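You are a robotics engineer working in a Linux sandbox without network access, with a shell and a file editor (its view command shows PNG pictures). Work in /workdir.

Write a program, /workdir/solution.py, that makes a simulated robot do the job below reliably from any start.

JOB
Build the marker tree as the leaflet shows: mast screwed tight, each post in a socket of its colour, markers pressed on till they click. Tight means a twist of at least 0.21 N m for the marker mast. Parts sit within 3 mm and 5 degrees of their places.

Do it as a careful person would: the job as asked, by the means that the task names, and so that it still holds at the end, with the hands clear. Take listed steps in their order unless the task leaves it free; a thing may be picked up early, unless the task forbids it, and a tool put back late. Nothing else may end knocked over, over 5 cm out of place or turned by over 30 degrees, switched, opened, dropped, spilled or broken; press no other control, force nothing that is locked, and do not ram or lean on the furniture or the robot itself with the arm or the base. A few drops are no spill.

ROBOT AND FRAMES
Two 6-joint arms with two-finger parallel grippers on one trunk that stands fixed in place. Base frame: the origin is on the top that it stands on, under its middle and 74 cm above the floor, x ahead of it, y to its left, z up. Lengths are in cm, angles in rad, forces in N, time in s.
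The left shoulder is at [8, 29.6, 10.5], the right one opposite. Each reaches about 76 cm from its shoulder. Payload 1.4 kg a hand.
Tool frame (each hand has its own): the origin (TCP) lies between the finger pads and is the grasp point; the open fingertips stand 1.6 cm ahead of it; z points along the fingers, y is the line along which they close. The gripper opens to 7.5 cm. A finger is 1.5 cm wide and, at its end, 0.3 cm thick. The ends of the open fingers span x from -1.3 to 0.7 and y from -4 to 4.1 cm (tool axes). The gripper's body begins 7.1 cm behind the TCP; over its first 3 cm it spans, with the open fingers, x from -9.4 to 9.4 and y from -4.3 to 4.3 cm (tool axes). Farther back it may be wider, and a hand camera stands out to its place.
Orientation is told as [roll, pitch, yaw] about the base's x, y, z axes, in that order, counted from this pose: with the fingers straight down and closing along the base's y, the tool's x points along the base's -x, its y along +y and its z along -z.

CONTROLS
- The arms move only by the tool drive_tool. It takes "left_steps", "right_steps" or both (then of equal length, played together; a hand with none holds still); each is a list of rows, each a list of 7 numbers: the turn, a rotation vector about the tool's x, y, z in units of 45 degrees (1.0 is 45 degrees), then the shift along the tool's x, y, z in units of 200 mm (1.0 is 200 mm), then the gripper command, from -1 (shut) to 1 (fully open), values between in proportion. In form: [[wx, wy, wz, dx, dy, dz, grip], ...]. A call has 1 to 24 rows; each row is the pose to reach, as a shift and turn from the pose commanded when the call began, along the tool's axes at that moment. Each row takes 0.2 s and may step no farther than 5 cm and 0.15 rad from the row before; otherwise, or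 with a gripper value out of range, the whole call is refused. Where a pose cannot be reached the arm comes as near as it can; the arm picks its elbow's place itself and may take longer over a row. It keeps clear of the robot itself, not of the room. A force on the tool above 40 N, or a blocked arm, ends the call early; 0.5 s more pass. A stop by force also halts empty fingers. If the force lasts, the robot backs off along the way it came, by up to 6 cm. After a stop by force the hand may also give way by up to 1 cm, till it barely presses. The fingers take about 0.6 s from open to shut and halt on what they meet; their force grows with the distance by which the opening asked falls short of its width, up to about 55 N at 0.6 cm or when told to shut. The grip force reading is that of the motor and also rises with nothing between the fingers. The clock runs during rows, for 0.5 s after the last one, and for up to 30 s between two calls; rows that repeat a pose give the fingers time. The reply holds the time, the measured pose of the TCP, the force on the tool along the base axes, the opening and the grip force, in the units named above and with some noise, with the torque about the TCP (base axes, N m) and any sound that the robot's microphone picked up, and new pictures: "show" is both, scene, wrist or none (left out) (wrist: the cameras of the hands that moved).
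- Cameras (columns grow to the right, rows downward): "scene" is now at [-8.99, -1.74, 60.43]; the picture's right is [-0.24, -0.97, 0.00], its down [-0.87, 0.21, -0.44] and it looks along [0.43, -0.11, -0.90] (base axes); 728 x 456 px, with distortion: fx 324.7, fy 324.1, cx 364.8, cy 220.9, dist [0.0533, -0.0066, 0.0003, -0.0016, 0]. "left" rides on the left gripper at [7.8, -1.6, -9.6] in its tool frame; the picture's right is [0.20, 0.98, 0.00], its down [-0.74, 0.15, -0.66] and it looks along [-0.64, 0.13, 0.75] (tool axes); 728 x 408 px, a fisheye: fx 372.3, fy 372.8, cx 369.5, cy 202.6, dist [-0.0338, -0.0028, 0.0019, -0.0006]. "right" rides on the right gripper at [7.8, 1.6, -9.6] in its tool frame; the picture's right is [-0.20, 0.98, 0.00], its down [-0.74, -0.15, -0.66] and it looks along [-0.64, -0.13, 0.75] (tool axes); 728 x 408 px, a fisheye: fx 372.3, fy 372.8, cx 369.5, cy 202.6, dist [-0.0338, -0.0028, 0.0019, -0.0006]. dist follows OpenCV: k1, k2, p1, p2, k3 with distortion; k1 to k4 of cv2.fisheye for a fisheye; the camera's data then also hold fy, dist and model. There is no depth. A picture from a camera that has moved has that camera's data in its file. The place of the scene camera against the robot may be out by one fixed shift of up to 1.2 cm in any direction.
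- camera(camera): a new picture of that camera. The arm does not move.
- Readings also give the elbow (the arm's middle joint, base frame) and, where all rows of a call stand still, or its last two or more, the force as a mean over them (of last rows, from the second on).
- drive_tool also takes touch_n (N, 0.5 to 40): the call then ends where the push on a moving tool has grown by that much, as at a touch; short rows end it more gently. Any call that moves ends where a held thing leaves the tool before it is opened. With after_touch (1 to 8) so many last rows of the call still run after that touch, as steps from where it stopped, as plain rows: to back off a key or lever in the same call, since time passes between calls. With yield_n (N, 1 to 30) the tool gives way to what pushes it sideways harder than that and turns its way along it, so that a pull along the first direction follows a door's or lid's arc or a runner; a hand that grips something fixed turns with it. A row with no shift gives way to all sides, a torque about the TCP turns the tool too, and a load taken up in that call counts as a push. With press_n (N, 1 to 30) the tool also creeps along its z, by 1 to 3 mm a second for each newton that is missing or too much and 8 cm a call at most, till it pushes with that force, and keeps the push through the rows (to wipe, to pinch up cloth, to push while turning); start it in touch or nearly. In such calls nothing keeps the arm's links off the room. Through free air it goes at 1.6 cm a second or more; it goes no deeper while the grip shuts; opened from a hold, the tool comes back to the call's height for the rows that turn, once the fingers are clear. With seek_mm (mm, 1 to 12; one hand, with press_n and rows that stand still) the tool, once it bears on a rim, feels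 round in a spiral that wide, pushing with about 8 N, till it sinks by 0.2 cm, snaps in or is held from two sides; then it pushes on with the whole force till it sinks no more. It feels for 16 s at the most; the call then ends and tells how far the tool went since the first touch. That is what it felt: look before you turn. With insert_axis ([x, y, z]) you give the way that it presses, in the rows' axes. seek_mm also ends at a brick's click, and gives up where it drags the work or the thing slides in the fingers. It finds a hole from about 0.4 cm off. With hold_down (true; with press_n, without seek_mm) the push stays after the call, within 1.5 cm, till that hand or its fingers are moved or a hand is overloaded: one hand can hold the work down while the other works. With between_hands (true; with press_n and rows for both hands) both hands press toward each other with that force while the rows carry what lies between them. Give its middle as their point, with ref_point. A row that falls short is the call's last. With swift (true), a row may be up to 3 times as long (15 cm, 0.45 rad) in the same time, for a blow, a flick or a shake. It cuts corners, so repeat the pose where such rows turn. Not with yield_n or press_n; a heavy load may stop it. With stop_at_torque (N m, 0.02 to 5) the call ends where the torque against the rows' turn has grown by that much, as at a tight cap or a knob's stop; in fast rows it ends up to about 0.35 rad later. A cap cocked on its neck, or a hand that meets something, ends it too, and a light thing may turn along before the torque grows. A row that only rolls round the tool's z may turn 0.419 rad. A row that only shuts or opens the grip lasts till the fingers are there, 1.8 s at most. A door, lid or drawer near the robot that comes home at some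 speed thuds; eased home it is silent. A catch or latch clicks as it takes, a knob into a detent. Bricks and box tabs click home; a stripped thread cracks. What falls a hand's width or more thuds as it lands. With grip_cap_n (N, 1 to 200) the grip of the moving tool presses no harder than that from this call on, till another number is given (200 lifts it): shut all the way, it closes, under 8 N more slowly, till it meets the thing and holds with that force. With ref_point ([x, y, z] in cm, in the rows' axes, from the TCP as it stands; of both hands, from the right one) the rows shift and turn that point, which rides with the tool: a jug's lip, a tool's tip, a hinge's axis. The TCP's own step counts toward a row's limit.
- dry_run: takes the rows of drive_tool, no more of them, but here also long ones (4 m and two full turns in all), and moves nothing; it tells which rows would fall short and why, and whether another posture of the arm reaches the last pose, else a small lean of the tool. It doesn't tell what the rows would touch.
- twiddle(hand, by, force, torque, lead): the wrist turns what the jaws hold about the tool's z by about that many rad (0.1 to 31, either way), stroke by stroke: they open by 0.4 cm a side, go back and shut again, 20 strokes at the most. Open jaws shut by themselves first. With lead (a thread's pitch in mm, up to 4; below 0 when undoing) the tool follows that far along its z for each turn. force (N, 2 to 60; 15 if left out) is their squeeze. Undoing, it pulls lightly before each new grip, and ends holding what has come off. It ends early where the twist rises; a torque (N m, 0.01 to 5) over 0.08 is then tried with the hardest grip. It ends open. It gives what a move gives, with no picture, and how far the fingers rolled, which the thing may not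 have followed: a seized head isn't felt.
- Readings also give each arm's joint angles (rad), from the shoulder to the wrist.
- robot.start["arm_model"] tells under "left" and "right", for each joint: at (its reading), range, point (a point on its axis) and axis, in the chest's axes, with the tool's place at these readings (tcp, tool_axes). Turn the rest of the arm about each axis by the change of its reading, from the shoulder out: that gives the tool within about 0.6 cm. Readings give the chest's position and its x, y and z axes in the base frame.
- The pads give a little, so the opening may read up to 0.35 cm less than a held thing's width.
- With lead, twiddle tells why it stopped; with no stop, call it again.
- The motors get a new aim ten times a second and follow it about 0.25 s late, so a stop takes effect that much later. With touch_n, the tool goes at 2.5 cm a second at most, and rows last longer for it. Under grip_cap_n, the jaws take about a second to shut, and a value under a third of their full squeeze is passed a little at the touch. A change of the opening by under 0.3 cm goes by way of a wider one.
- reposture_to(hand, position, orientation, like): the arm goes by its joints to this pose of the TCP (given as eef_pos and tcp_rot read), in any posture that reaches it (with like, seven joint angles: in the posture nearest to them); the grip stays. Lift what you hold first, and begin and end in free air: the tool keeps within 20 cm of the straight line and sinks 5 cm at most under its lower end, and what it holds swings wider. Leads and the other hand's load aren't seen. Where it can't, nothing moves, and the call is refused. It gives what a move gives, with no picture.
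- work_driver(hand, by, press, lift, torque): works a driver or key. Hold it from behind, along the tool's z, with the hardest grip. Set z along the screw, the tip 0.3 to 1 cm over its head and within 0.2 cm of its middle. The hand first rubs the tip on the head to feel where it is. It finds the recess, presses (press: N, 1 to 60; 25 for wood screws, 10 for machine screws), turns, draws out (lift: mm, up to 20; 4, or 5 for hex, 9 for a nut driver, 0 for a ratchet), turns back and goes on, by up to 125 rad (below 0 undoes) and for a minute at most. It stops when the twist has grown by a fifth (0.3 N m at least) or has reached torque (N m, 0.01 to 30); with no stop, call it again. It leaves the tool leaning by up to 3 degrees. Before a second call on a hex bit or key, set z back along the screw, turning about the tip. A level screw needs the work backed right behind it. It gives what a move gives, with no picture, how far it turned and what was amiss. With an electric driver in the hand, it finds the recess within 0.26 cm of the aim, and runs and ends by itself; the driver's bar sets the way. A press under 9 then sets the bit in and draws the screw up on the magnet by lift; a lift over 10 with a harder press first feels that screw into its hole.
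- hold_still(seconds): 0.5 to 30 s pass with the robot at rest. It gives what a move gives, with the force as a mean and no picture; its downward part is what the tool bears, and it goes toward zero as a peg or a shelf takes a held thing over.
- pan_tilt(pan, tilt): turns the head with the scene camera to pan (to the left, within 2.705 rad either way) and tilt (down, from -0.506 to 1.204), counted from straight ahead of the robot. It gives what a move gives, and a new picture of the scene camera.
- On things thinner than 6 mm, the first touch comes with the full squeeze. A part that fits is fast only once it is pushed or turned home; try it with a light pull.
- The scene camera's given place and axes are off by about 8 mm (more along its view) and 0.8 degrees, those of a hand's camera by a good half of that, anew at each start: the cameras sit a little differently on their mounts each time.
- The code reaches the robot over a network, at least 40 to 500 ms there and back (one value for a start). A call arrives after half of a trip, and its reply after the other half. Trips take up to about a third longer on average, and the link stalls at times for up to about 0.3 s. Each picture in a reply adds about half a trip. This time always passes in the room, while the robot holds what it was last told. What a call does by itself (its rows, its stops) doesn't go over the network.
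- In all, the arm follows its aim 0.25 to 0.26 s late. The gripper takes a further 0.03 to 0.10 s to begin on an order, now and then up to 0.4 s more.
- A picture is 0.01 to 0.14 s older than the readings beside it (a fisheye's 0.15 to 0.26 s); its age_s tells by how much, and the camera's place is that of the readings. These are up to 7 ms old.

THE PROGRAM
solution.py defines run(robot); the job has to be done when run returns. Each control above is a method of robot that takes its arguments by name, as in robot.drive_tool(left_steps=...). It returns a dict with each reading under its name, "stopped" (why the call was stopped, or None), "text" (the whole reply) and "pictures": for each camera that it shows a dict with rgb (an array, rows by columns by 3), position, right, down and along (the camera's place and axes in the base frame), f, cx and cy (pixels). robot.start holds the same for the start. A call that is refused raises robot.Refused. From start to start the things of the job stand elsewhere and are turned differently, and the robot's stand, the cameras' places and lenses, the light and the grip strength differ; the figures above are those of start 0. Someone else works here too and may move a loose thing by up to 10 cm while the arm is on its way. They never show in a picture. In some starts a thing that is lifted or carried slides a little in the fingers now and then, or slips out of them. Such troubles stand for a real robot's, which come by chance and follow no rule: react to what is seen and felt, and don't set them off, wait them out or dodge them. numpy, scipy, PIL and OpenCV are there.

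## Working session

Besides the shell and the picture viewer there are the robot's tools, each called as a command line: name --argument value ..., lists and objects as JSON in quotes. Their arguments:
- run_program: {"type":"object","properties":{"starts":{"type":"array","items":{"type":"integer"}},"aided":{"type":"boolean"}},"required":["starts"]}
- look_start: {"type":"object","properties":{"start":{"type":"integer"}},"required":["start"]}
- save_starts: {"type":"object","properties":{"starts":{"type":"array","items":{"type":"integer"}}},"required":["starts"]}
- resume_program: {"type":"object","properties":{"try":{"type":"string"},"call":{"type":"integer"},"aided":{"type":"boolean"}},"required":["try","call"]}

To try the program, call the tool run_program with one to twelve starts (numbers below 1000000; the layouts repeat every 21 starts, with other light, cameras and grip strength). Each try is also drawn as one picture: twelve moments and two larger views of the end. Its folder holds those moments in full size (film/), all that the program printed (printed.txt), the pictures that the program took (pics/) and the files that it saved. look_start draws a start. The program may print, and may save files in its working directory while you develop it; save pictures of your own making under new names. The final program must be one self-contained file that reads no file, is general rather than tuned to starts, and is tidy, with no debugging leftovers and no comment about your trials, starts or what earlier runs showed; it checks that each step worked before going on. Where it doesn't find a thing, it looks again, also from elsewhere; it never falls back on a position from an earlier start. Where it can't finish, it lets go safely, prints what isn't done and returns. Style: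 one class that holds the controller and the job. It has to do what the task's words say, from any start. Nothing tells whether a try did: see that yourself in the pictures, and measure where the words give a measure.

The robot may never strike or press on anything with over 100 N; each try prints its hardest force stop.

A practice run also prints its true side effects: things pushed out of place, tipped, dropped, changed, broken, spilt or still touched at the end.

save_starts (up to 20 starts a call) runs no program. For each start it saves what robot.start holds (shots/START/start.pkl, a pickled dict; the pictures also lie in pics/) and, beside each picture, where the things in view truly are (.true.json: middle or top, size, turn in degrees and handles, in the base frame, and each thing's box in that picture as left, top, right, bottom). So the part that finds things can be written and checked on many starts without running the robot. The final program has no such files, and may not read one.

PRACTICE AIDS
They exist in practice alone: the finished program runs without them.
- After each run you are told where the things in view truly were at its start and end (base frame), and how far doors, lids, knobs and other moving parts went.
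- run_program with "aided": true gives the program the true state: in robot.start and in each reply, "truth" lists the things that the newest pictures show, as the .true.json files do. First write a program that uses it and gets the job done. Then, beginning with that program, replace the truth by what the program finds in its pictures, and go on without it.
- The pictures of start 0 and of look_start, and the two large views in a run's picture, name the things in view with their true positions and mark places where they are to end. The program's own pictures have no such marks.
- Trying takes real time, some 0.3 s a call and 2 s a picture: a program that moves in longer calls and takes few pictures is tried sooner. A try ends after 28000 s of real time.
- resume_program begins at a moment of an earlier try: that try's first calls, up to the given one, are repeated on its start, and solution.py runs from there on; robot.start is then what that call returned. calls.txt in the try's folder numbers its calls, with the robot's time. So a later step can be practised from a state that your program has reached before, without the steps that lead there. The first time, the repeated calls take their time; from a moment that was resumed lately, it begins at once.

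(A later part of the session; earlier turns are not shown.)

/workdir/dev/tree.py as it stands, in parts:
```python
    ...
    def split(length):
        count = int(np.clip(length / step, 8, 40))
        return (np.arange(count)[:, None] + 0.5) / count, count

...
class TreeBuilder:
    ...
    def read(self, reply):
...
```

```bash
cd /workdir/dev; cp -r src src_037; cat src/50_move.py src/60_survey.py
```

```text
    # ------------------------------------------------------------ keeping clear

    def own_gaps(self, hand, q, width):
        """How far the beads from the forearm out are from where the controller refuses to go."""
        shoulder, upper, *outer = self.arm_beads(hand, q, width, true=False)
        group = np.repeat(np.arange(len(outer)), [beads.shape[1] for beads in outer])
        beads, inner = np.concatenate(outer, 1), np.concatenate([shoulder, upper], 1)
        points, radii = beads[..., :3], beads[..., 3] + np.array([-0.8, 0, 0.4, 0.5])[group]
        gaps = np.min([distance(solid, points) for solid in SHUNNED], 0)
        between = norm(points[:, group > 1, None] - inner[:, None, :, :3]) - inner[:, None, :, 3]
        gaps[:, group > 1] = np.minimum(gaps[:, group > 1], between.min(2) + 0.3)
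        return gaps - radii

    def other(self, hand):
        return self.hands[hand is self.hands[0]]

    def obstacles(self):
        return [body for body in self.bodies if body.shape is not None and body.known and body.parent not in self.hands]

    def room_at(self, points, part):
        """Distance of points from each solid of all that stands around a part."""
        return np.array([distance(solid, apply(inverse(self.world(body)), points))
                         for body in self.obstacles() if body is not part for solid in body.shape.solids])

    def gaps(self, hand, q, width, touch=(), load=None, alone=False):
        """Free distance of each bead of the arm and of its load, at each posture. The fingers may touch
        some things. An arm that is alone counts on the other one being folded away."""
        groups = self.arm_beads(hand, q, width)[1:]
        if load is not None:
            groups.append(self.moved_beads(self.tool_at(hand, q) @ load.pose, load.shape.beads))
        group = np.repeat(np.arange(len(groups)), [g.shape[1] for g in groups])
        beads = np.concatenate(groups, 1)
        points, radii = beads[..., :3], beads[..., 3] + np.array([0.5, 0.5, 0.4, 0.2, 0, 0])[group]
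        gaps = points[..., 2] - radii - np.where(group > 0, self.floor, 0) + 0.15 * (group == 4)
        if self.wall is not None:
            gaps = np.minimum(gaps, self.wall.offset - points @ self.wall.normal - radii)
        other, outer = self.other(hand), (group > 0) & (group < 5)
        gaps[:, outer] = np.minimum(gaps[:, outer], self.own_gaps(hand, q, width))
        gaps, points, radii = gaps.ravel(), points.reshape(-1, 3), radii.ravel()
        group = np.tile(group, len(q))
        theirs = self.arm_beads(other, self.folded(other, 0) if alone else other.q, other.width)
        theirs = np.vstack(theirs[:2] if alone else theirs[:5])
        gaps = np.minimum(gaps, (cdist(points, theirs[:, :3]) - theirs[:, 3]).min(1) - radii - 1)
        things = self.obstacles()
        poses = [self.world(body) for body in things]
        ranges = cdist([apply(pose, body.shape.centre)[0] for body, pose in zip(things, poses)], points) - radii
        for body, pose, away in zip(things, poses, ranges):
            near = away < body.shape.radius + 4
            if body in touch:
                near &= group != 4
            elif body is hand.foot:
                near &= group > 1
            near = np.flatnonzero(near)
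            if len(near):
                local = apply(inverse(pose), points[near])
                nearest = np.min([distance(solid, local) for solid in body.shape.solids], 0)
                gaps[near] = np.minimum(gaps[near], nearest - radii[near] - 1.5 * (body is self.leaflet))
        return gaps.reshape(len(q), -1)

    def rate(self, hand, tools, width, touch=()):
        """Cost of having the tool pass through each row of poses; infinite where it can't."""
        q = self.joints_for(hand, tools.reshape(-1, *tools.shape[-3:]))
        room = joint_room(q).min(1)
        cost = np.full(len(q), np.inf)
        usable = np.flatnonzero(room > 0.03)
        for rows in np.array_split(usable, 1 + len(usable) // 200) if len(usable) else ():
            gaps = self.gaps(hand, q[rows].reshape(-1, 6), width, touch, alone=True).reshape(len(rows), -1)
            crowding = np.sort(np.exp(-np.maximum(gaps, 0) / 0.5), 1)[:, -20:].sum(1) / 5
            crowding += 60 * np.maximum(0.15 - gaps.min(1), 0)
            heading, *_, bend, roll = q[rows, 0].T
            twisting = 0.15 * roll ** 2 + 0.45 * (bend - np.pi / 2) ** 2 + 4 * np.maximum(heading - 1.8, 0)
            failed = sum(4 * np.exp(-self.span(q[rows, 0], posture) ** 2 / 150) for arm, posture in self.barred if arm is hand)
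            cost[rows] = np.where(gaps.min(1) > -0.3, crowding + twisting + failed + 3 * np.exp(-room[rows] / 0.08), np.inf)
        return cost.reshape(tools.shape[:-3])

    def route(self, hand, goal):
        """Postures through which straight joint moves lead freely to a goal, or None. Trees of short
        moves grow from both ends till they meet. The way has to get clearer as it leaves its ends."""
        ends = np.array([hand.q, goal])
        tools = self.tool_at(hand, ends)
        tight = self.gaps(hand, ends, hand.width, load=hand.held).min(1)

        def free(first, last, steps):
            if len(first) == 0:
                return np.zeros(0, bool)
            q = np.linspace(last, first, steps, endpoint=False, axis=1).reshape(-1, 6)
            away = cdist(self.tool_at(hand, q)[:, :3, 3], tools[:, :3, 3])
            margin = np.minimum((tight - 0.1 + widening * away).min(1), 2.0)
            good = self.gaps(hand, q, hand.width, load=hand.held).min(1) > margin
            return (good & (joint_room(q) > min(0.03, joint_room(ends).min() - 0.01))).reshape(-1, steps).all(1)

        def shortened(way):
            for far in range(len(way) - 1, 0, -1):
                if free(way[:1], way[far:far + 1], 3 + int(self.span(way[0], way[far]))):
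                    rest = shortened(way[far:]) if far < len(way) - 1 else []
                    return None if rest is None else [way[far]] + rest
            return None

        exits = np.vstack([[tools @ lift(-away), lift(away) @ tools] for away in (3, 6, 10)]).reshape(-1, 4, 4)
        nodes, trails, fresh = ends, [[0], [1]], np.arange(2)
        for widening in np.geomspace(0.22, 0.03, 60):
            trees = np.array([trail[0] for trail in trails])
            apart = self.span(nodes[fresh, None], nodes) + 1e4 * (trees[fresh, None] == trees)
            order = np.argsort(apart.min(1))[:30]
            firsts, lasts = fresh[order], apart.argmin(1)[order]
            joined = free(nodes[firsts], nodes[lasts], 12)
            for first, last in list(zip(firsts[joined], lasts[joined]))[:4]:
                out, back = sorted([trails[first], trails[last]])
                postures = shortened(nodes[out + back[::-1]])
                if postures is not None:
                    return postures
            aims = np.vstack([self.joints_for(hand, exits)[:12 * (len(nodes) == 2)], self.wander(hand, ends, nodes)])
            aims = aims[joint_room(aims) > 0.03]
            apart = self.span(aims[:, None], nodes) + 1e4 * (trees != self.random.integers(2, size=(len(aims), 1)))
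            roots = apart.argmin(1)
            aims = nodes[roots] + (aims - nodes[roots]) * np.minimum(15 / apart.min(1, keepdims=True), 1)
            for steps in (1, 12):
                good = free(nodes[roots], aims, steps)
                roots, aims = roots[good], aims[good]
            fresh = len(nodes) + np.arange(len(aims))
            trails += [trails[root] + [node] for root, node in zip(roots, fresh)]
            nodes = np.vstack([nodes, aims])
        return None

    def wander(self, hand, ends, nodes, count=50):
        """Random postures: near known ones, between two ends, and with the arm drawn in on the way."""
        between = ends[0] + self.random.uniform(-0.3, 1.3, (count, 1)) * (ends[1] - ends[0])
        drawn_in = between * [1, 0, 0, 0, 0, 1] + [0, -0.7, 2, 1.2, np.pi / 2, 0]
        scatter = self.random.normal(size=(3 * count, 6)) * self.random.uniform(0.1, 0.7, (3 * count, 1))
        return np.vstack([self.random.choice(nodes, count), between, drawn_in]) + scatter * [0.5, 1, 1, 1, 0.7, 1.3]

    @staticmethod
    def span(first, last):
        """Roughly how far the hand's parts move between two postures."""
        return norm((last - first) * [45, 45, 35, 24, 17, 12])

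    # ------------------------------------------------------------ moving

    def play(self, hand, postures, **options):
        """Commands a posture for each row. Gives False if a torque that was asked for stops the arm,
        and raises RuntimeError if anything else does."""
        for first in range(0, len(postures), 24):
            rows = np.asarray(postures[first:first + 24])
            steps = twist(inverse(links(hand.side, hand.command)[-1]) @ links(hand.side, rows)[-1])
            grip = np.full((len(rows), 1), np.clip(hand.opening / 3.75 - 1, -1, 1))
            steps = np.hstack([steps[:, 3:] / (np.pi / 4), steps[:, :3] / 20, grip])
            try:
                reply = self.call("drive_tool", **{hand.name + "_steps": steps.tolist()}, **options)
            except self.robot.Refused as refusal:
                raise RuntimeError(f"a move was refused: {refusal}") from refusal
            hand.command = rows[-1]
            if reply["stopped"] or "out of reach" in reply["text"]:
                hand.command, hand.synced = hand.q, False
                if options and "torque" in str(reply["stopped"]):
                    return False
                raise RuntimeError(f"the {hand.name} arm stopped short: {reply['stopped'] or 'out of reach'}")
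        return True

    def sync(self, hand):
        """Makes the commanded pose known again if it isn't, by commanding the pose that the arm has."""
        if hand.synced:
            return
        tool = links(hand.side, hand.q)[-1]
        orientation = Rotation.from_matrix((tool @ DOWN)[:3, :3]).as_euler("xyz")
        hand.command, hand.trim = hand.q, np.zeros(6)
        try:
            self.call("reposture_to", hand=hand.name, position=tool[:3, 3].tolist(), orientation=orientation.tolist())
            hand.synced = True
        except self.robot.Refused:
            hand.synced = False

    def paced(self, hand, first, last, speed):
        """Rows for a straight joint move that starts and ends gently."""
        tools = links(hand.side, np.linspace(first, last, 21))[-1]
        steps = twist(inverse(tools[:-1]) @ tools[1:])
        rows = 20 * np.pi / 2 * max(norm(steps[:, :3]).max() / speed, norm(steps[:, 3:]).max() / 0.135)
        return first + ease(int(rows) + 2)[:, None] * (last - first)

    def travel(self, hand, goal):
        """Takes the arm to a posture by a free way."""
        self.aim = hand, goal
        self.sync(hand)
        postures = self.route(hand, goal)
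        if postures is None:
            raise RuntimeError(f"no free way for the {hand.name} arm")
        stops = [hand.command] + postures
        hand.trim = np.zeros(6)
        self.play(hand, np.vstack([self.paced(hand, a, b, 4.2) for a, b in zip(stops, stops[1:])] + [goal]))

    def pushing(self, hand, q, force):
        """What to add to a posture's command so that the soft joints push the tool with a force."""
        point = links(hand.side, q)[-1][:3, 3]
        return joint_twists(hand.side, q).T @ np.r_[force, np.cross(point, force)] / STIFFNESS

    def slide(self, hand, tool, speed=0.8, push=0.0, shake=0.0):
        """Moves the tool on a straight line, ending with a push downward or with a fading shake
        that frees the joints from their friction."""
        self.sync(hand)
        start = self.world(hand)
        way = twist(inverse(start) @ tool)
        shares = ease(int(max(norm(way[:3]) / speed, norm(way[3:]) / 0.08, abs(push) / 3)) + 2)[:, None]
        q = self.joints_for(hand, start @ frame(shares * way[:3], shares * way[3:]))
        if joint_room(q).min() < -0.03:
            raise RuntimeError(f"the {hand.name} arm can't reach there")
        extra = hand.trim + self.pushing(hand, q[-1], -push * UP)
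        rows = q + (1 - shares) * (hand.command - hand.q) + shares * extra
        waves = np.array([1, 1, -1, -1] * 3) * np.linspace(1, 0, 12) if shake else np.zeros(1)
        rows = np.vstack([rows, rows[-1] + shake * np.outer(waves, [0.7, 1, -1, 1, 1, 1])])
        self.play(hand, np.clip(rows, JOINT_LOW + 0.005, JOINT_HIGH - 0.005))

    def settle(self, hand, tool, within, point=np.zeros(3)):
        """Brings the tool to a pose in free air until a point that rides with it is within some distance."""
        for attempt in range(4):
            self.slide(hand, tool, shake=0.008)
            if norm((apply(self.world(hand), point) - apply(tool, point))[0] * [1, 1, 0.4]) < within:
                break
            miss = np.clip(self.joints_for(hand, tool) - hand.q, -0.02, 0.02)
            hand.trim = np.clip(hand.trim + miss / (attempt + 2), -0.03, 0.03)

    def set_opening(self, hand, opening):
        if opening != hand.opening:
            self.sync(hand)
            hand.opening = opening
            self.play(hand, [hand.command] * 2)

    # ------------------------------------------------------------ looking around

    def look(self, hand):
        return self.see(self.picture(hand.name))

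    def missing(self):
        order = [self.rack, self.base, self.spider, self.leaflet, self.block, self.mast, self.collar, *self.markers]
        return [body for body in order + [post for post in self.posts if post.fallen] if not body.known]

    def look_over(self, view):
        """Takes in a picture of the table at large."""
        self.see(view)
        self.note_table(view)
        for body in self.missing():
            if not any(other.name == body.name and not other.known for other in self.bodies[:body.number]):
                if self.find(view, body) and body in (self.rack, self.block):
                    for part in self.parts:
                        if part.known and part.parent is None and self.ground(self.middle(part)) > self.world(part)[2, 3] + 0.3:
                            self.try_pose(view, part, self.rest_of(part, part.pose))
        if self.rack.known:
            normal = self.world(self.rack)[:3, 1]
            self.wall = Record(normal=normal, offset=np.max(self.cells[self.on_table] @ normal) - 1)
        return view

    def pan(self, pan, tilt_down):
        return self.view_of("scene", self.call("pan_tilt", pan=pan, tilt=tilt_down)["pictures"]["scene"])

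    def folded(self, hand, heading):
        """A posture with the hand drawn in, above all that stands on the table."""
        tool = frame((6, -30 * hand.side, 0), (0, 0, heading)) @ frame((24, 0, 20), (0, -0.25, 0)) @ DOWN
        return solve_arm(hand.side, tool)

    def park(self, hand, shunned=None):
        """Folds the arm and turns it away from the middle and from some beads, as far as there is room."""
        postures = np.array([self.folded(hand, -hand.side * heading) for heading in np.arange(1.2, -1.5, -0.2)])
        merit = np.minimum(self.gaps(hand, postures, 7.5, load=hand.held, alone=True).min(1), 2.5) * 10
        if shunned is not None:
            beads = np.concatenate(self.arm_beads(hand, postures, 7.5)[2:5], 1)
            apart = norm(beads[:, :, None, :3] - shunned[:, :3]) - beads[..., 3:] - shunned[:, 3]
            merit += np.minimum(apart.min((1, 2)), 6)
        goal = postures[np.argmax(merit)]
        if self.span(hand.q, goal) > 3:
            self.travel(hand, goal)

    def go(self, hand, goal):
        """Takes one arm to a posture, with the other one out of its way."""
        self.park(self.other(hand), np.vstack(self.arm_beads(hand, goal, hand.width)))
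        self.travel(hand, goal)

    def viewpoints(self, hand, count=500):
        """Random postures that are well clear of everything, and the camera's pose at each."""
        draw = self.random.uniform
        heading, reach = draw(-2.2, 2.6, count) * hand.side, draw(16, 52, count)
        places = np.c_[6 + reach * np.cos(heading), reach * np.sin(heading) - 30 * hand.side, draw(14, 24, count)]
        tools = frame(places) @ spin(heading) @ frame(turn=draw([-0.5, -0.7, 0], [0.5, 0.2, 0], (count, 3)))
        q = self.joints_for(hand, tools @ spin(draw(-1.9, 1.9, count)) @ DOWN)
        q = q[joint_room(q) > 0.06]
        beads = np.concatenate(self.arm_beads(hand, q, 7.5)[3:5], 1)
        home = norm(beads[..., :2] - hand.home[:2, 3]) < 32
        q = q[((self.inside_table(beads) > 2) | home).all(1) & (self.gaps(hand, q, 7.5).min(1) > 2.5)]
        return q, self.tool_at(hand, q) @ hand.camera.pose

    def best_view(self, hands, points, weights, tried):
        """The hand and posture from which the most weight of points should be seen."""
        best = 0, None, None
        for hand in hands:
            q, cameras = self.viewpoints(hand)
            if len(q) == 0:
                continue
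            seen = apply(inverse(cameras), points)
            pixels = project(hand.camera.lens, seen)
            visible = in_picture(hand.camera.lens, seen, 25) & (pixels[..., 1] < 160 + 0.5 * abs(pixels[..., 0] - 365))
            visible &= norm(seen) < 2.5 * cameras[:, None, 2, 3]
            other = self.other(hand)
            for index, eye in enumerate(cameras[:, :3, 3]):
                visible[index] &= self.arm_hit(other, eye, unit(points - eye)) > norm(points - eye) - 1
                for body in (self.stand, *self.feet):
                    back = inverse(self.world(body))
                    start, ends = apply(back, eye)[0], apply(back, points)
                    for solid in body.shape.solids:
                        visible[index] &= first_hit(solid, start, unit(ends - start)) > norm(ends - start) - 1
            merits = (visible * self.chance(norm(seen))) @ weights
            for arm, posture in tried:
                if arm is hand:
                    merits *= 1 - 0.9 * np.exp(-norm((q - posture) * [0.7, 1, 1, 1.5, 1.5, 0.7]) ** 2)
            if merits.max() > best[0]:
                best = merits.max(), hand, q[merits.argmax()]
        return best[1:]

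    def take_best_view(self, hands, points, weights, tried):
        hand, posture = self.best_view(hands, points, weights, tried)
        if hand is None:
            return None
        tried.append((hand, posture))
        try:
            self.travel(hand, posture)
        except RuntimeError:
            return None
        return self.picture(hand.name)

    def wake(self):
        """Takes in the first pictures and lifts both hands."""
        for name, picture in self.robot.start["pictures"].items():
            view = self.view_of(name, picture)
            if name != "scene":
                self.see(view)
        for hand in self.hands:
            with suppress(RuntimeError):
                self.sync(hand)
                self.play(hand, self.paced(hand, hand.command, self.folded(hand, hand.side * hand.q[0]), 3.5))

    def survey(self):
        """Finds everything on the table, and learns the errors of both arms from what their cameras see."""
        for pan in (0.0, 0.6, -0.6):
            self.look_over(self.pan(pan, 1.1))
        self.floor, tried, scores = 11, [], []
        for hand in self.hands:
            self.park(self.other(hand))
            marks = np.vstack([apply(self.world(body), body.shape.beads[::3, :3])
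                               for body in (self.base, self.rack, self.spider) if body.known] or [self.cells[::20]])
            for _ in range(4):
                view = self.take_best_view([hand], marks, np.ones(len(marks)), tried)
                if view is not None:
                    scores.append(self.look_over(view).scores.get(self.base.number) if self.base.known else None)
        self.search([body for body in self.missing() if body is not self.block])
        scores = [score for score in scores if score is not None]
        if not scores:
            raise RuntimeError("the base needs a closer look")
        if np.median(scores) < 0.55:
            self.decoys.append(self.middle(self.base))
            self.base.known = False
            raise RuntimeError("the base isn't where it seemed")

    def search(self, wanted):
        """Looks till the wanted things are known: with the scene camera, and from wherever most is yet to be seen."""
        tried = []
        for attempt in range(60):
            self.floor = 0 if self.mast.known and self.rack.known else 11
            if all(body.known for body in wanted):
                return
            if attempt % 12 == 8:
                self.decoys, self.unseen = [], np.sqrt(self.unseen + 0.01)
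                for body in wanted:
                    body.fallen = True
            near = cdist(self.cells, [hand.home[:3, 3] for hand in self.hands]).min(1)
            chosen = np.flatnonzero((self.inside_table(self.cells) > -4) & (near < 70))
            places = self.cells[self.random.choice(chosen, 600, p=self.unseen[chosen] / self.unseen[chosen].sum())]
            if attempt % 4 == 0:
                for hand in self.hands:
                    self.park(hand)
                bearing = np.median(np.arctan2(places[:, 1], places[:, 0] + 25))
                self.look_over(self.pan(bearing + self.random.uniform(-0.3, 0.3), 1.1))
                continue
            view = self.take_best_view(self.hands, places, np.ones(len(places)), tried)
            if view is not None:
                self.look_over(view)
        raise LookupError("not found: " + ", ".join(body.name for body in wanted if not body.known))

    def lose(self, part):
        """Gives up a part's place; it is then looked for near that place first."""
        place = self.world(part)[:3, 3]
        self.unseen = 0.003 + np.exp(-(norm((self.cells - place)[:, :2]) / 14) ** 2)
        self.put(part, None, frame(place), np.zeros(6))
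        part.known, part.fallen, part.foot = False, True, np.zeros(len(MARKER_RESTS))
```

```bash
cd /workdir/dev; cat src/10_geometry.py; awk 'length>120{print FILENAME":"FNR": "length}' src/*
```

```text
"""Builds the marker tree with two arms, their hand cameras and the scene camera.

Lengths are in cm, angles in rad, forces in N, and poses are 4x4 matrices. One Kalman filter holds
the errors of both arms, the mounts of the cameras and the poses of all parts, and is fed by fitting
the parts' outlines to the pictures. Grasps and paths are planned against that estimate.
"""
from contextlib import suppress
from types import SimpleNamespace as Record

import cv2
import numpy as np
from scipy.linalg import block_diag
from scipy.spatial.distance import cdist
from scipy.spatial.transform import Rotation

AHEAD, LEFT, UP = np.eye(3)
DOWN = np.diag([-1.0, 1.0, -1.0, 1.0])


# ---------------------------------------------------------------- poses

def frame(position=(0, 0, 0), turn=(0, 0, 0)):
    """Pose (or poses) from a position and a rotation vector."""
    position, turn = np.broadcast_arrays(np.asarray(position, float), np.asarray(turn, float))
    pose = np.zeros(position.shape[:-1] + (4, 4))
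    rotation = Rotation.from_rotvec(turn.reshape(-1, 3).copy()).as_matrix()
    pose[..., :3, :3] = rotation.reshape(pose.shape[:-2] + (3, 3))
    pose[..., :3, 3] = position
    pose[..., 3, 3] = 1
    return pose


def spin(angle, axis=UP):
    return frame(turn=np.multiply.outer(angle, axis))


def lift(height):
    return frame(np.multiply.outer(height, UP))


def twist(pose):
    """Position and rotation vector of a pose (or poses), side by side."""
    turn = Rotation.from_matrix(pose[..., :3, :3].reshape(-1, 3, 3)).as_rotvec()
    return np.concatenate([pose[..., :3, 3], turn.reshape(pose.shape[:-2] + (3,))], -1)


def inverse(pose):
    return np.linalg.inv(pose)


def apply(pose, points):
    return points @ np.swapaxes(pose[..., :3, :3], -1, -2) + pose[..., None, :3, 3]


def adjoint(pose):
    """Carries a small motion from the axes of a pose into those of its parent."""
    rotation = pose[:3, :3]
    return np.block([[rotation, np.cross(pose[:3, 3], rotation.T).T], [np.zeros((3, 3)), rotation]])


def norm(vectors):
    return np.linalg.norm(vectors, axis=-1)


def unit(vectors):
    return vectors / (norm(vectors)[..., None] + 1e-12)


def swing(source, target):
    """The shortest rotation that takes one direction to another."""
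    axis = np.cross(source, target)
    angle = np.arctan2(norm(axis), np.sum(source * target, -1))
    return frame(turn=unit(axis + [1e-9, 0, 0]) * angle[..., None])


def tilt(pose):
    return np.arccos(np.clip(pose[2, 2], -1, 1))


def ease(count):
    """Shares of a way that start and end gently."""
    return (1 - np.cos(np.pi * np.arange(1, count + 1) / count)) / 2


# ---------------------------------------------------------------- arms

JOINT_LOW = np.array([-2.583, -1.536, 0.035, -1.536, 0.035, -2.059])
JOINT_HIGH = np.array([3.019, 2.059, 3.054, 1.536, 3.107, 2.059])
STIFFNESS = np.array([8000, 8000, 8000, 1000, 1000, 1000])  # N cm per rad
BACKLASH = np.array([0.0017, 0, 0, 0, 0.001, 0.0004])
SAG = np.array([0.007, -0.001, 0.015, 0.0105])
WRIST_TO_TCP = np.array([4.4, 0, 16.63])


def links(side, q):
    """Poses of the six links and of the tool; side is 1 for the right arm and -1 for the left."""
    origins = [(6, -30 * side, 10.5), (2, 0, 0), (0, 0, 26.4), (-6, 0, 24.5), (0, 0, 7.4), (0, 0, 0)]
    angles = q - [0, 0, 0, 0, np.pi / 2, 0]
    poses = [np.eye(4)]
    for joint, (origin, axis) in enumerate(zip(origins, joint_axes(side))):
        poses.append(poses[-1] @ frame(origin, angles[..., joint, None] * axis))
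    return poses[1:] + [poses[-1] @ frame(WRIST_TO_TCP)]


def joint_axes(side):
    return np.array([(0, 0, side), (0, 1, 0), (0, 1, 0), (0, 1, 0), (side, 0, 0), (0, 0, side)], float)


def joint_twists(side, q):
    """How each joint moves space: columns of velocity at the origin and rate of turn."""
    poses = np.array(links(side, q)[:6])
    axes = np.einsum("jab,jb->ja", poses[:, :3, :3], joint_axes(side))
    return np.hstack([np.cross(poses[:, :3, 3], axes), axes]).T


def solve_arm(side, tool):
    """Joint angles for a tool pose (or poses); NaN where it is too far."""
    wrist = tool[..., :3, 3] - tool[..., :3, :3] @ WRIST_TO_TCP - [6, -30 * side, 10.5]
    heading = np.arctan2(wrist[..., 1], wrist[..., 0])
    rest = spin(-heading) @ tool
    pitch = np.arctan2(rest[..., 0, 2], rest[..., 2, 2]) % (2 * np.pi)
    bend = -np.arcsin(np.clip(rest[..., 1, 2], -1, 1))
    roll = np.arctan2(rest[..., 1, 0], rest[..., 1, 1])
    out = np.hypot(wrist[..., 0], wrist[..., 1]) - 2 - 7.4 * np.sin(pitch)
    high = wrist[..., 2] - 7.4 * np.cos(pitch)
    upper, lower = 26.4, np.hypot(6, 24.5)
    cosine = (out ** 2 + high ** 2 - upper ** 2 - lower ** 2) / (2 * upper * lower)
    elbow = np.arccos(np.where(abs(cosine) < 1, cosine, np.nan))
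    q2 = np.arctan2(out, high) - np.arctan2(lower * np.sin(elbow), upper + lower * cosine)
    q3 = elbow + np.arctan2(6, 24.5)
    return np.stack([side * heading, q2, q3, pitch - q2 - q3, np.pi / 2 + side * bend, side * roll], -1)


def error_terms(q):
    """Maps six joint offsets, four sags and six passing errors to the errors of the joints."""
    pitch = np.cumsum(q[..., 1:4], -1) - [0, 0.24, 0]
    load = np.concatenate([np.sin(pitch), np.cos(q[..., 4:5])], -1)
    same = np.broadcast_to(np.eye(6), q.shape[:-1] + (6, 6))
    return np.concatenate([same, np.eye(6)[:, 1:5] * load[..., None, :], same], -1)


def joint_room(q):
    """Angle left to the nearest joint limit, stretched elbow or wrist over the shoulder."""
    pitch = np.cumsum(q[..., 1:4], -1)
    out = 2 + np.sin(pitch) @ [26.4, 24.5, 7.4] - 6 * np.cos(pitch[..., 1])
    room = np.minimum(q - JOINT_LOW, JOINT_HIGH - q).min(-1)
    room = np.minimum.reduce([room, (q[..., 2] - 0.45) / 2, (out - 7) / 20, 1.3 - abs(q[..., 4] - np.pi / 2)])
    return np.nan_to_num(room, nan=-1.0)


# ---------------------------------------------------------------- solids

def cylinder(material, radius, low, high, x=0.0, y=0.0):
    return Record(kind="cylinder", material=material, radius=radius, half=(high - low) / 2,
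                  centre=np.array([x, y, (low + high) / 2]))


def ball(material, radius, centre):
    return Record(kind="ball", material=material, radius=radius, centre=np.array(centre, float))


def prism(material, bottom, top, pose=np.eye(4)):
    """Convex solid between two level rectangles, each given as x0, x1, y0, y1, z."""
    corners = np.array([[(x0, y0, z), (x1, y0, z), (x1, y1, z), (x0, y1, z)] for x0, x1, y0, y1, z in (bottom, top)])
    low, high = apply(pose, corners)
    sides = unit(np.cross(np.roll(low, -1, 0) - low, high - low))
    normals = np.vstack([sides, -pose[:3, 2], pose[:3, 2]])
    return Record(kind="prism", material=material, low=low, high=high, normals=normals,
                  offsets=np.sum(normals * np.vstack([low, low[0], high[0]]), 1))


def box(material, x0, x1, y0, y1, low, high, pose=np.eye(4)):
    return prism(material, (x0, x1, y0, y1, low), (x0, x1, y0, y1, high), pose)


def chain(start, end, count):
    """A row of beads, each given as x, y, z, radius."""
    return np.linspace(start, end, count)


def beads_of(solid):
    """Spheres that roughly make up a solid."""
    if solid.kind == "ball":
        return np.r_[solid.centre, solid.radius][None]
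    if solid.kind == "cylinder":
        reach = max(solid.half - solid.radius, 0) * UP
        count = 1 + int(np.ceil(2 * reach[2] / max(solid.radius, 0.6)))
        return chain(np.r_[solid.centre - reach, solid.radius], np.r_[solid.centre + reach, solid.radius], count)
    corners = np.stack([solid.low, solid.high])
    start, end = corners[:, [0, 3]].mean((0, 1)), corners[:, [1, 2]].mean((0, 1))
    radius = norm(solid.high[3] - solid.low[0]) / 2
    return chain(np.r_[start, radius], np.r_[end, radius], 2 + int(norm(end - start) / 1.5))


def shape(*solids):
    beads = np.vstack([beads_of(solid) for solid in solids])
    centre = (beads[:, :3].min(0) + beads[:, :3].max(0)) / 2
    return Record(solids=solids, beads=beads, centre=centre,
                  radius=np.max(norm(beads[:, :3] - centre) + 1.42 * beads[:, 3]))


def underside(form, poses):
    """Height of a shape's lowest point at a pose (or poses)."""
    lows = []
    for solid in form.solids:
        if solid.kind == "prism":
            lows.append(apply(poses, np.vstack([solid.low, solid.high]))[..., 2].min(-1))
            continue
        steep = np.minimum(abs(poses[..., 2, 2]), 1)
        down = solid.radius if solid.kind == "ball" else solid.half * steep + solid.radius * np.sqrt(1 - steep ** 2)
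        lows.append(poses[..., 2, :3] @ solid.centre + poses[..., 2, 3] - down)
    return np.min(lows, 0)


def distance(solid, points):
    """Distance of points from a solid, negative inside; a little short near a prism's edges."""
    if solid.kind == "prism":
        return (points @ solid.normals.T - solid.offsets).max(-1)
    points = points - solid.centre
    if solid.kind == "ball":
        return norm(points) - solid.radius
    out, high = norm(points[..., :2]) - solid.radius, abs(points[..., 2]) - solid.half
    return np.hypot(np.maximum(out, 0), np.maximum(high, 0)) + np.minimum(np.maximum(out, high), 0)


def first_hit(solid, eye, rays):
    """How far each unit ray from eye goes before it meets a solid."""
    with np.errstate(all="ignore"):
        if solid.kind == "prism":
            slope = rays @ solid.normals.T
            cross = (solid.offsets - solid.normals @ eye) / slope
            near, far = np.where(slope < 0, cross, -np.inf).max(-1), np.where(slope >= 0, cross, np.inf).min(-1)
        else:
            eye, axes = eye - solid.centre, 3 if solid.kind == "ball" else 2
            a, b = np.sum(rays[..., :axes] ** 2, -1), rays[..., :axes] @ eye[:axes]
            root = np.sqrt(b * b - a * (eye[:axes] @ eye[:axes] - solid.radius ** 2))
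            near, far = (-b - root) / a, (root - b) / a
            if solid.kind == "cylinder":
                middle, span = -eye[2] / rays[..., 2], solid.half / abs(rays[..., 2])
                near, far = np.maximum(near, middle - span), np.minimum(far, middle + span)
        return np.where((near > 0) & (near < far), near, np.inf)


def outline(solid, eye, step):
    """Middles and vectors of short pieces of the edges that a solid may show to eye."""
    def split(length):
        count = int(np.clip(length / step, 8, 40))
        return (np.arange(count)[:, None] + 0.5) / count, count

    def segment(start, end):
        share, count = split(norm(end - start))
        return np.stack([start + share * (end - start), np.tile((end - start) / count, (count, 1))])

    def circle(centre, u, v):
        share, count = split(2 * np.pi * max(norm(u), 3 * step))
        cos, sin = np.cos(2 * np.pi * share), np.sin(2 * np.pi * share)
        return np.stack([centre + cos * u + sin * v, (cos * v - sin * u) * 2 * np.pi / count])

    if solid.kind == "prism":
        low, high = solid.low, solid.high
        ends = zip(np.vstack([low, high, low]), np.vstack([np.roll(low, 1, 0), np.roll(high, 1, 0), high]))
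        return np.hstack([segment(start, end) for start, end in ends])
    sight, radius = eye - solid.centre, solid.radius
    across = unit(np.cross(sight + [1e-6, 0, 0], UP))
    if solid.kind == "ball":
        ratio = min(radius / norm(sight), 1)
        rim = radius * np.sqrt(1 - ratio ** 2)
        return circle(solid.centre + sight * ratio ** 2, rim * across, rim * np.cross(unit(sight), across))
    toward, half = np.cross(UP, across), solid.half * UP
    pieces = [circle(solid.centre + half, radius * across, radius * toward)]
    if solid.half > 0.02:
        ratio = radius / max(norm(sight[:2]), radius)
        pieces.append(circle(solid.centre - half, radius * across, radius * toward))
        for side in (-1, 1):
            middle = solid.centre + radius * (ratio * toward + side * np.sqrt(1 - ratio ** 2) * across)
            pieces.append(segment(middle - half, middle + half))
    return np.hstack(pieces)


src/20_models.py:27: 125
src/20_models.py:74: 125
src/20_models.py:77: 127
src/20_models.py:95: 121
src/20_models.py:145: 124
src/30_core.py:205: 122
src/30_core.py:287: 123
src/30_core.py:311: 131
src/30_core.py:337: 124
src/40_find.py:50: 123
src/40_find.py:110: 121
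src/40_find.py:208: 121
src/40_find.py:245: 129
src/50_move.py:72: 127
src/50_move.py:73: 124
src/60_survey.py:18: 128
src/70_job.py:20: 123
```

```bash
cd /workdir/runs; python - <<'EOF'
import glob,re
for r in sorted(glob.glob('02[6-9]_*')+glob.glob('03[0-6]_*')):
    try: L=open(r+'/trace.txt').read().split('\n')
    except: continue
    streak={}; out=[]; cur='survey'
    for l in L:
        m=re.match(r'\[(\d+) \d+s\]\s+(mount|clear_away) (\S+)',l)
        if m: cur=m[3]
        m=re.match(r'\[(\d+) \d+s\]\s+pic \d+ \w+ (.*)',l)
        if m:
            for t,s in re.findall(r'(\w+):(\d+)',m[2]):
                if not re.match('sm|lm|mast|coll|spid',t): continue
                if int(s)<12: streak.setdefault(t,[]).append((int(m[1]),cur))
                elif int(s)>50:
                    if len(streak.get(t,[]))>=3: out.append(f'{t} x{len(streak[t])} from {streak[t][0]} to {streak[t][-1]}')
                    streak[t]=[]
    for t,v in streak.items():
        if len(v)>=3: out.append(f'{t} x{len(v)} from {v[0]} to end')
    if out: print(r,'; '.join(out))
EOF
```

```text
026_start3 sm29 x6 from (274, 'bp20') to (386, 'sm29')
026_start5 coll x5 from (34, 'spid') to end
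026_start8 spid x5 from (37, 'sm30') to (54, 'spid')
027_start18 sm29 x3 from (516, 'lm20') to (523, 'lm20'); sm32 x3 from (516, 'lm20') to (523, 'lm20'); sm27 x3 from (516, 'lm20') to (523, 'lm20'); sm28 x4 from (516, 'lm20') to end
030_start45 sm30 x3 from (508, 'sm32') to (515, 'sm32')
031_start79 coll x5 from (34, 'coll') to (83, 'coll')
034_start79 sm27 x43 from (53, 'sm28') to (387, 'sm27')
036_start102 sm27 x3 from (516, 'lm20') to (525, 'lm20'); sm30 x3 from (516, 'lm20') to (525, 'lm20'); sm31 x3 from (516, 'lm20') to end
036_start86 sm31 x80 from (297, 'rp21') to end
036_start96 sm31 x3 from (384, 'bp22') to (391, 'bp22')
```

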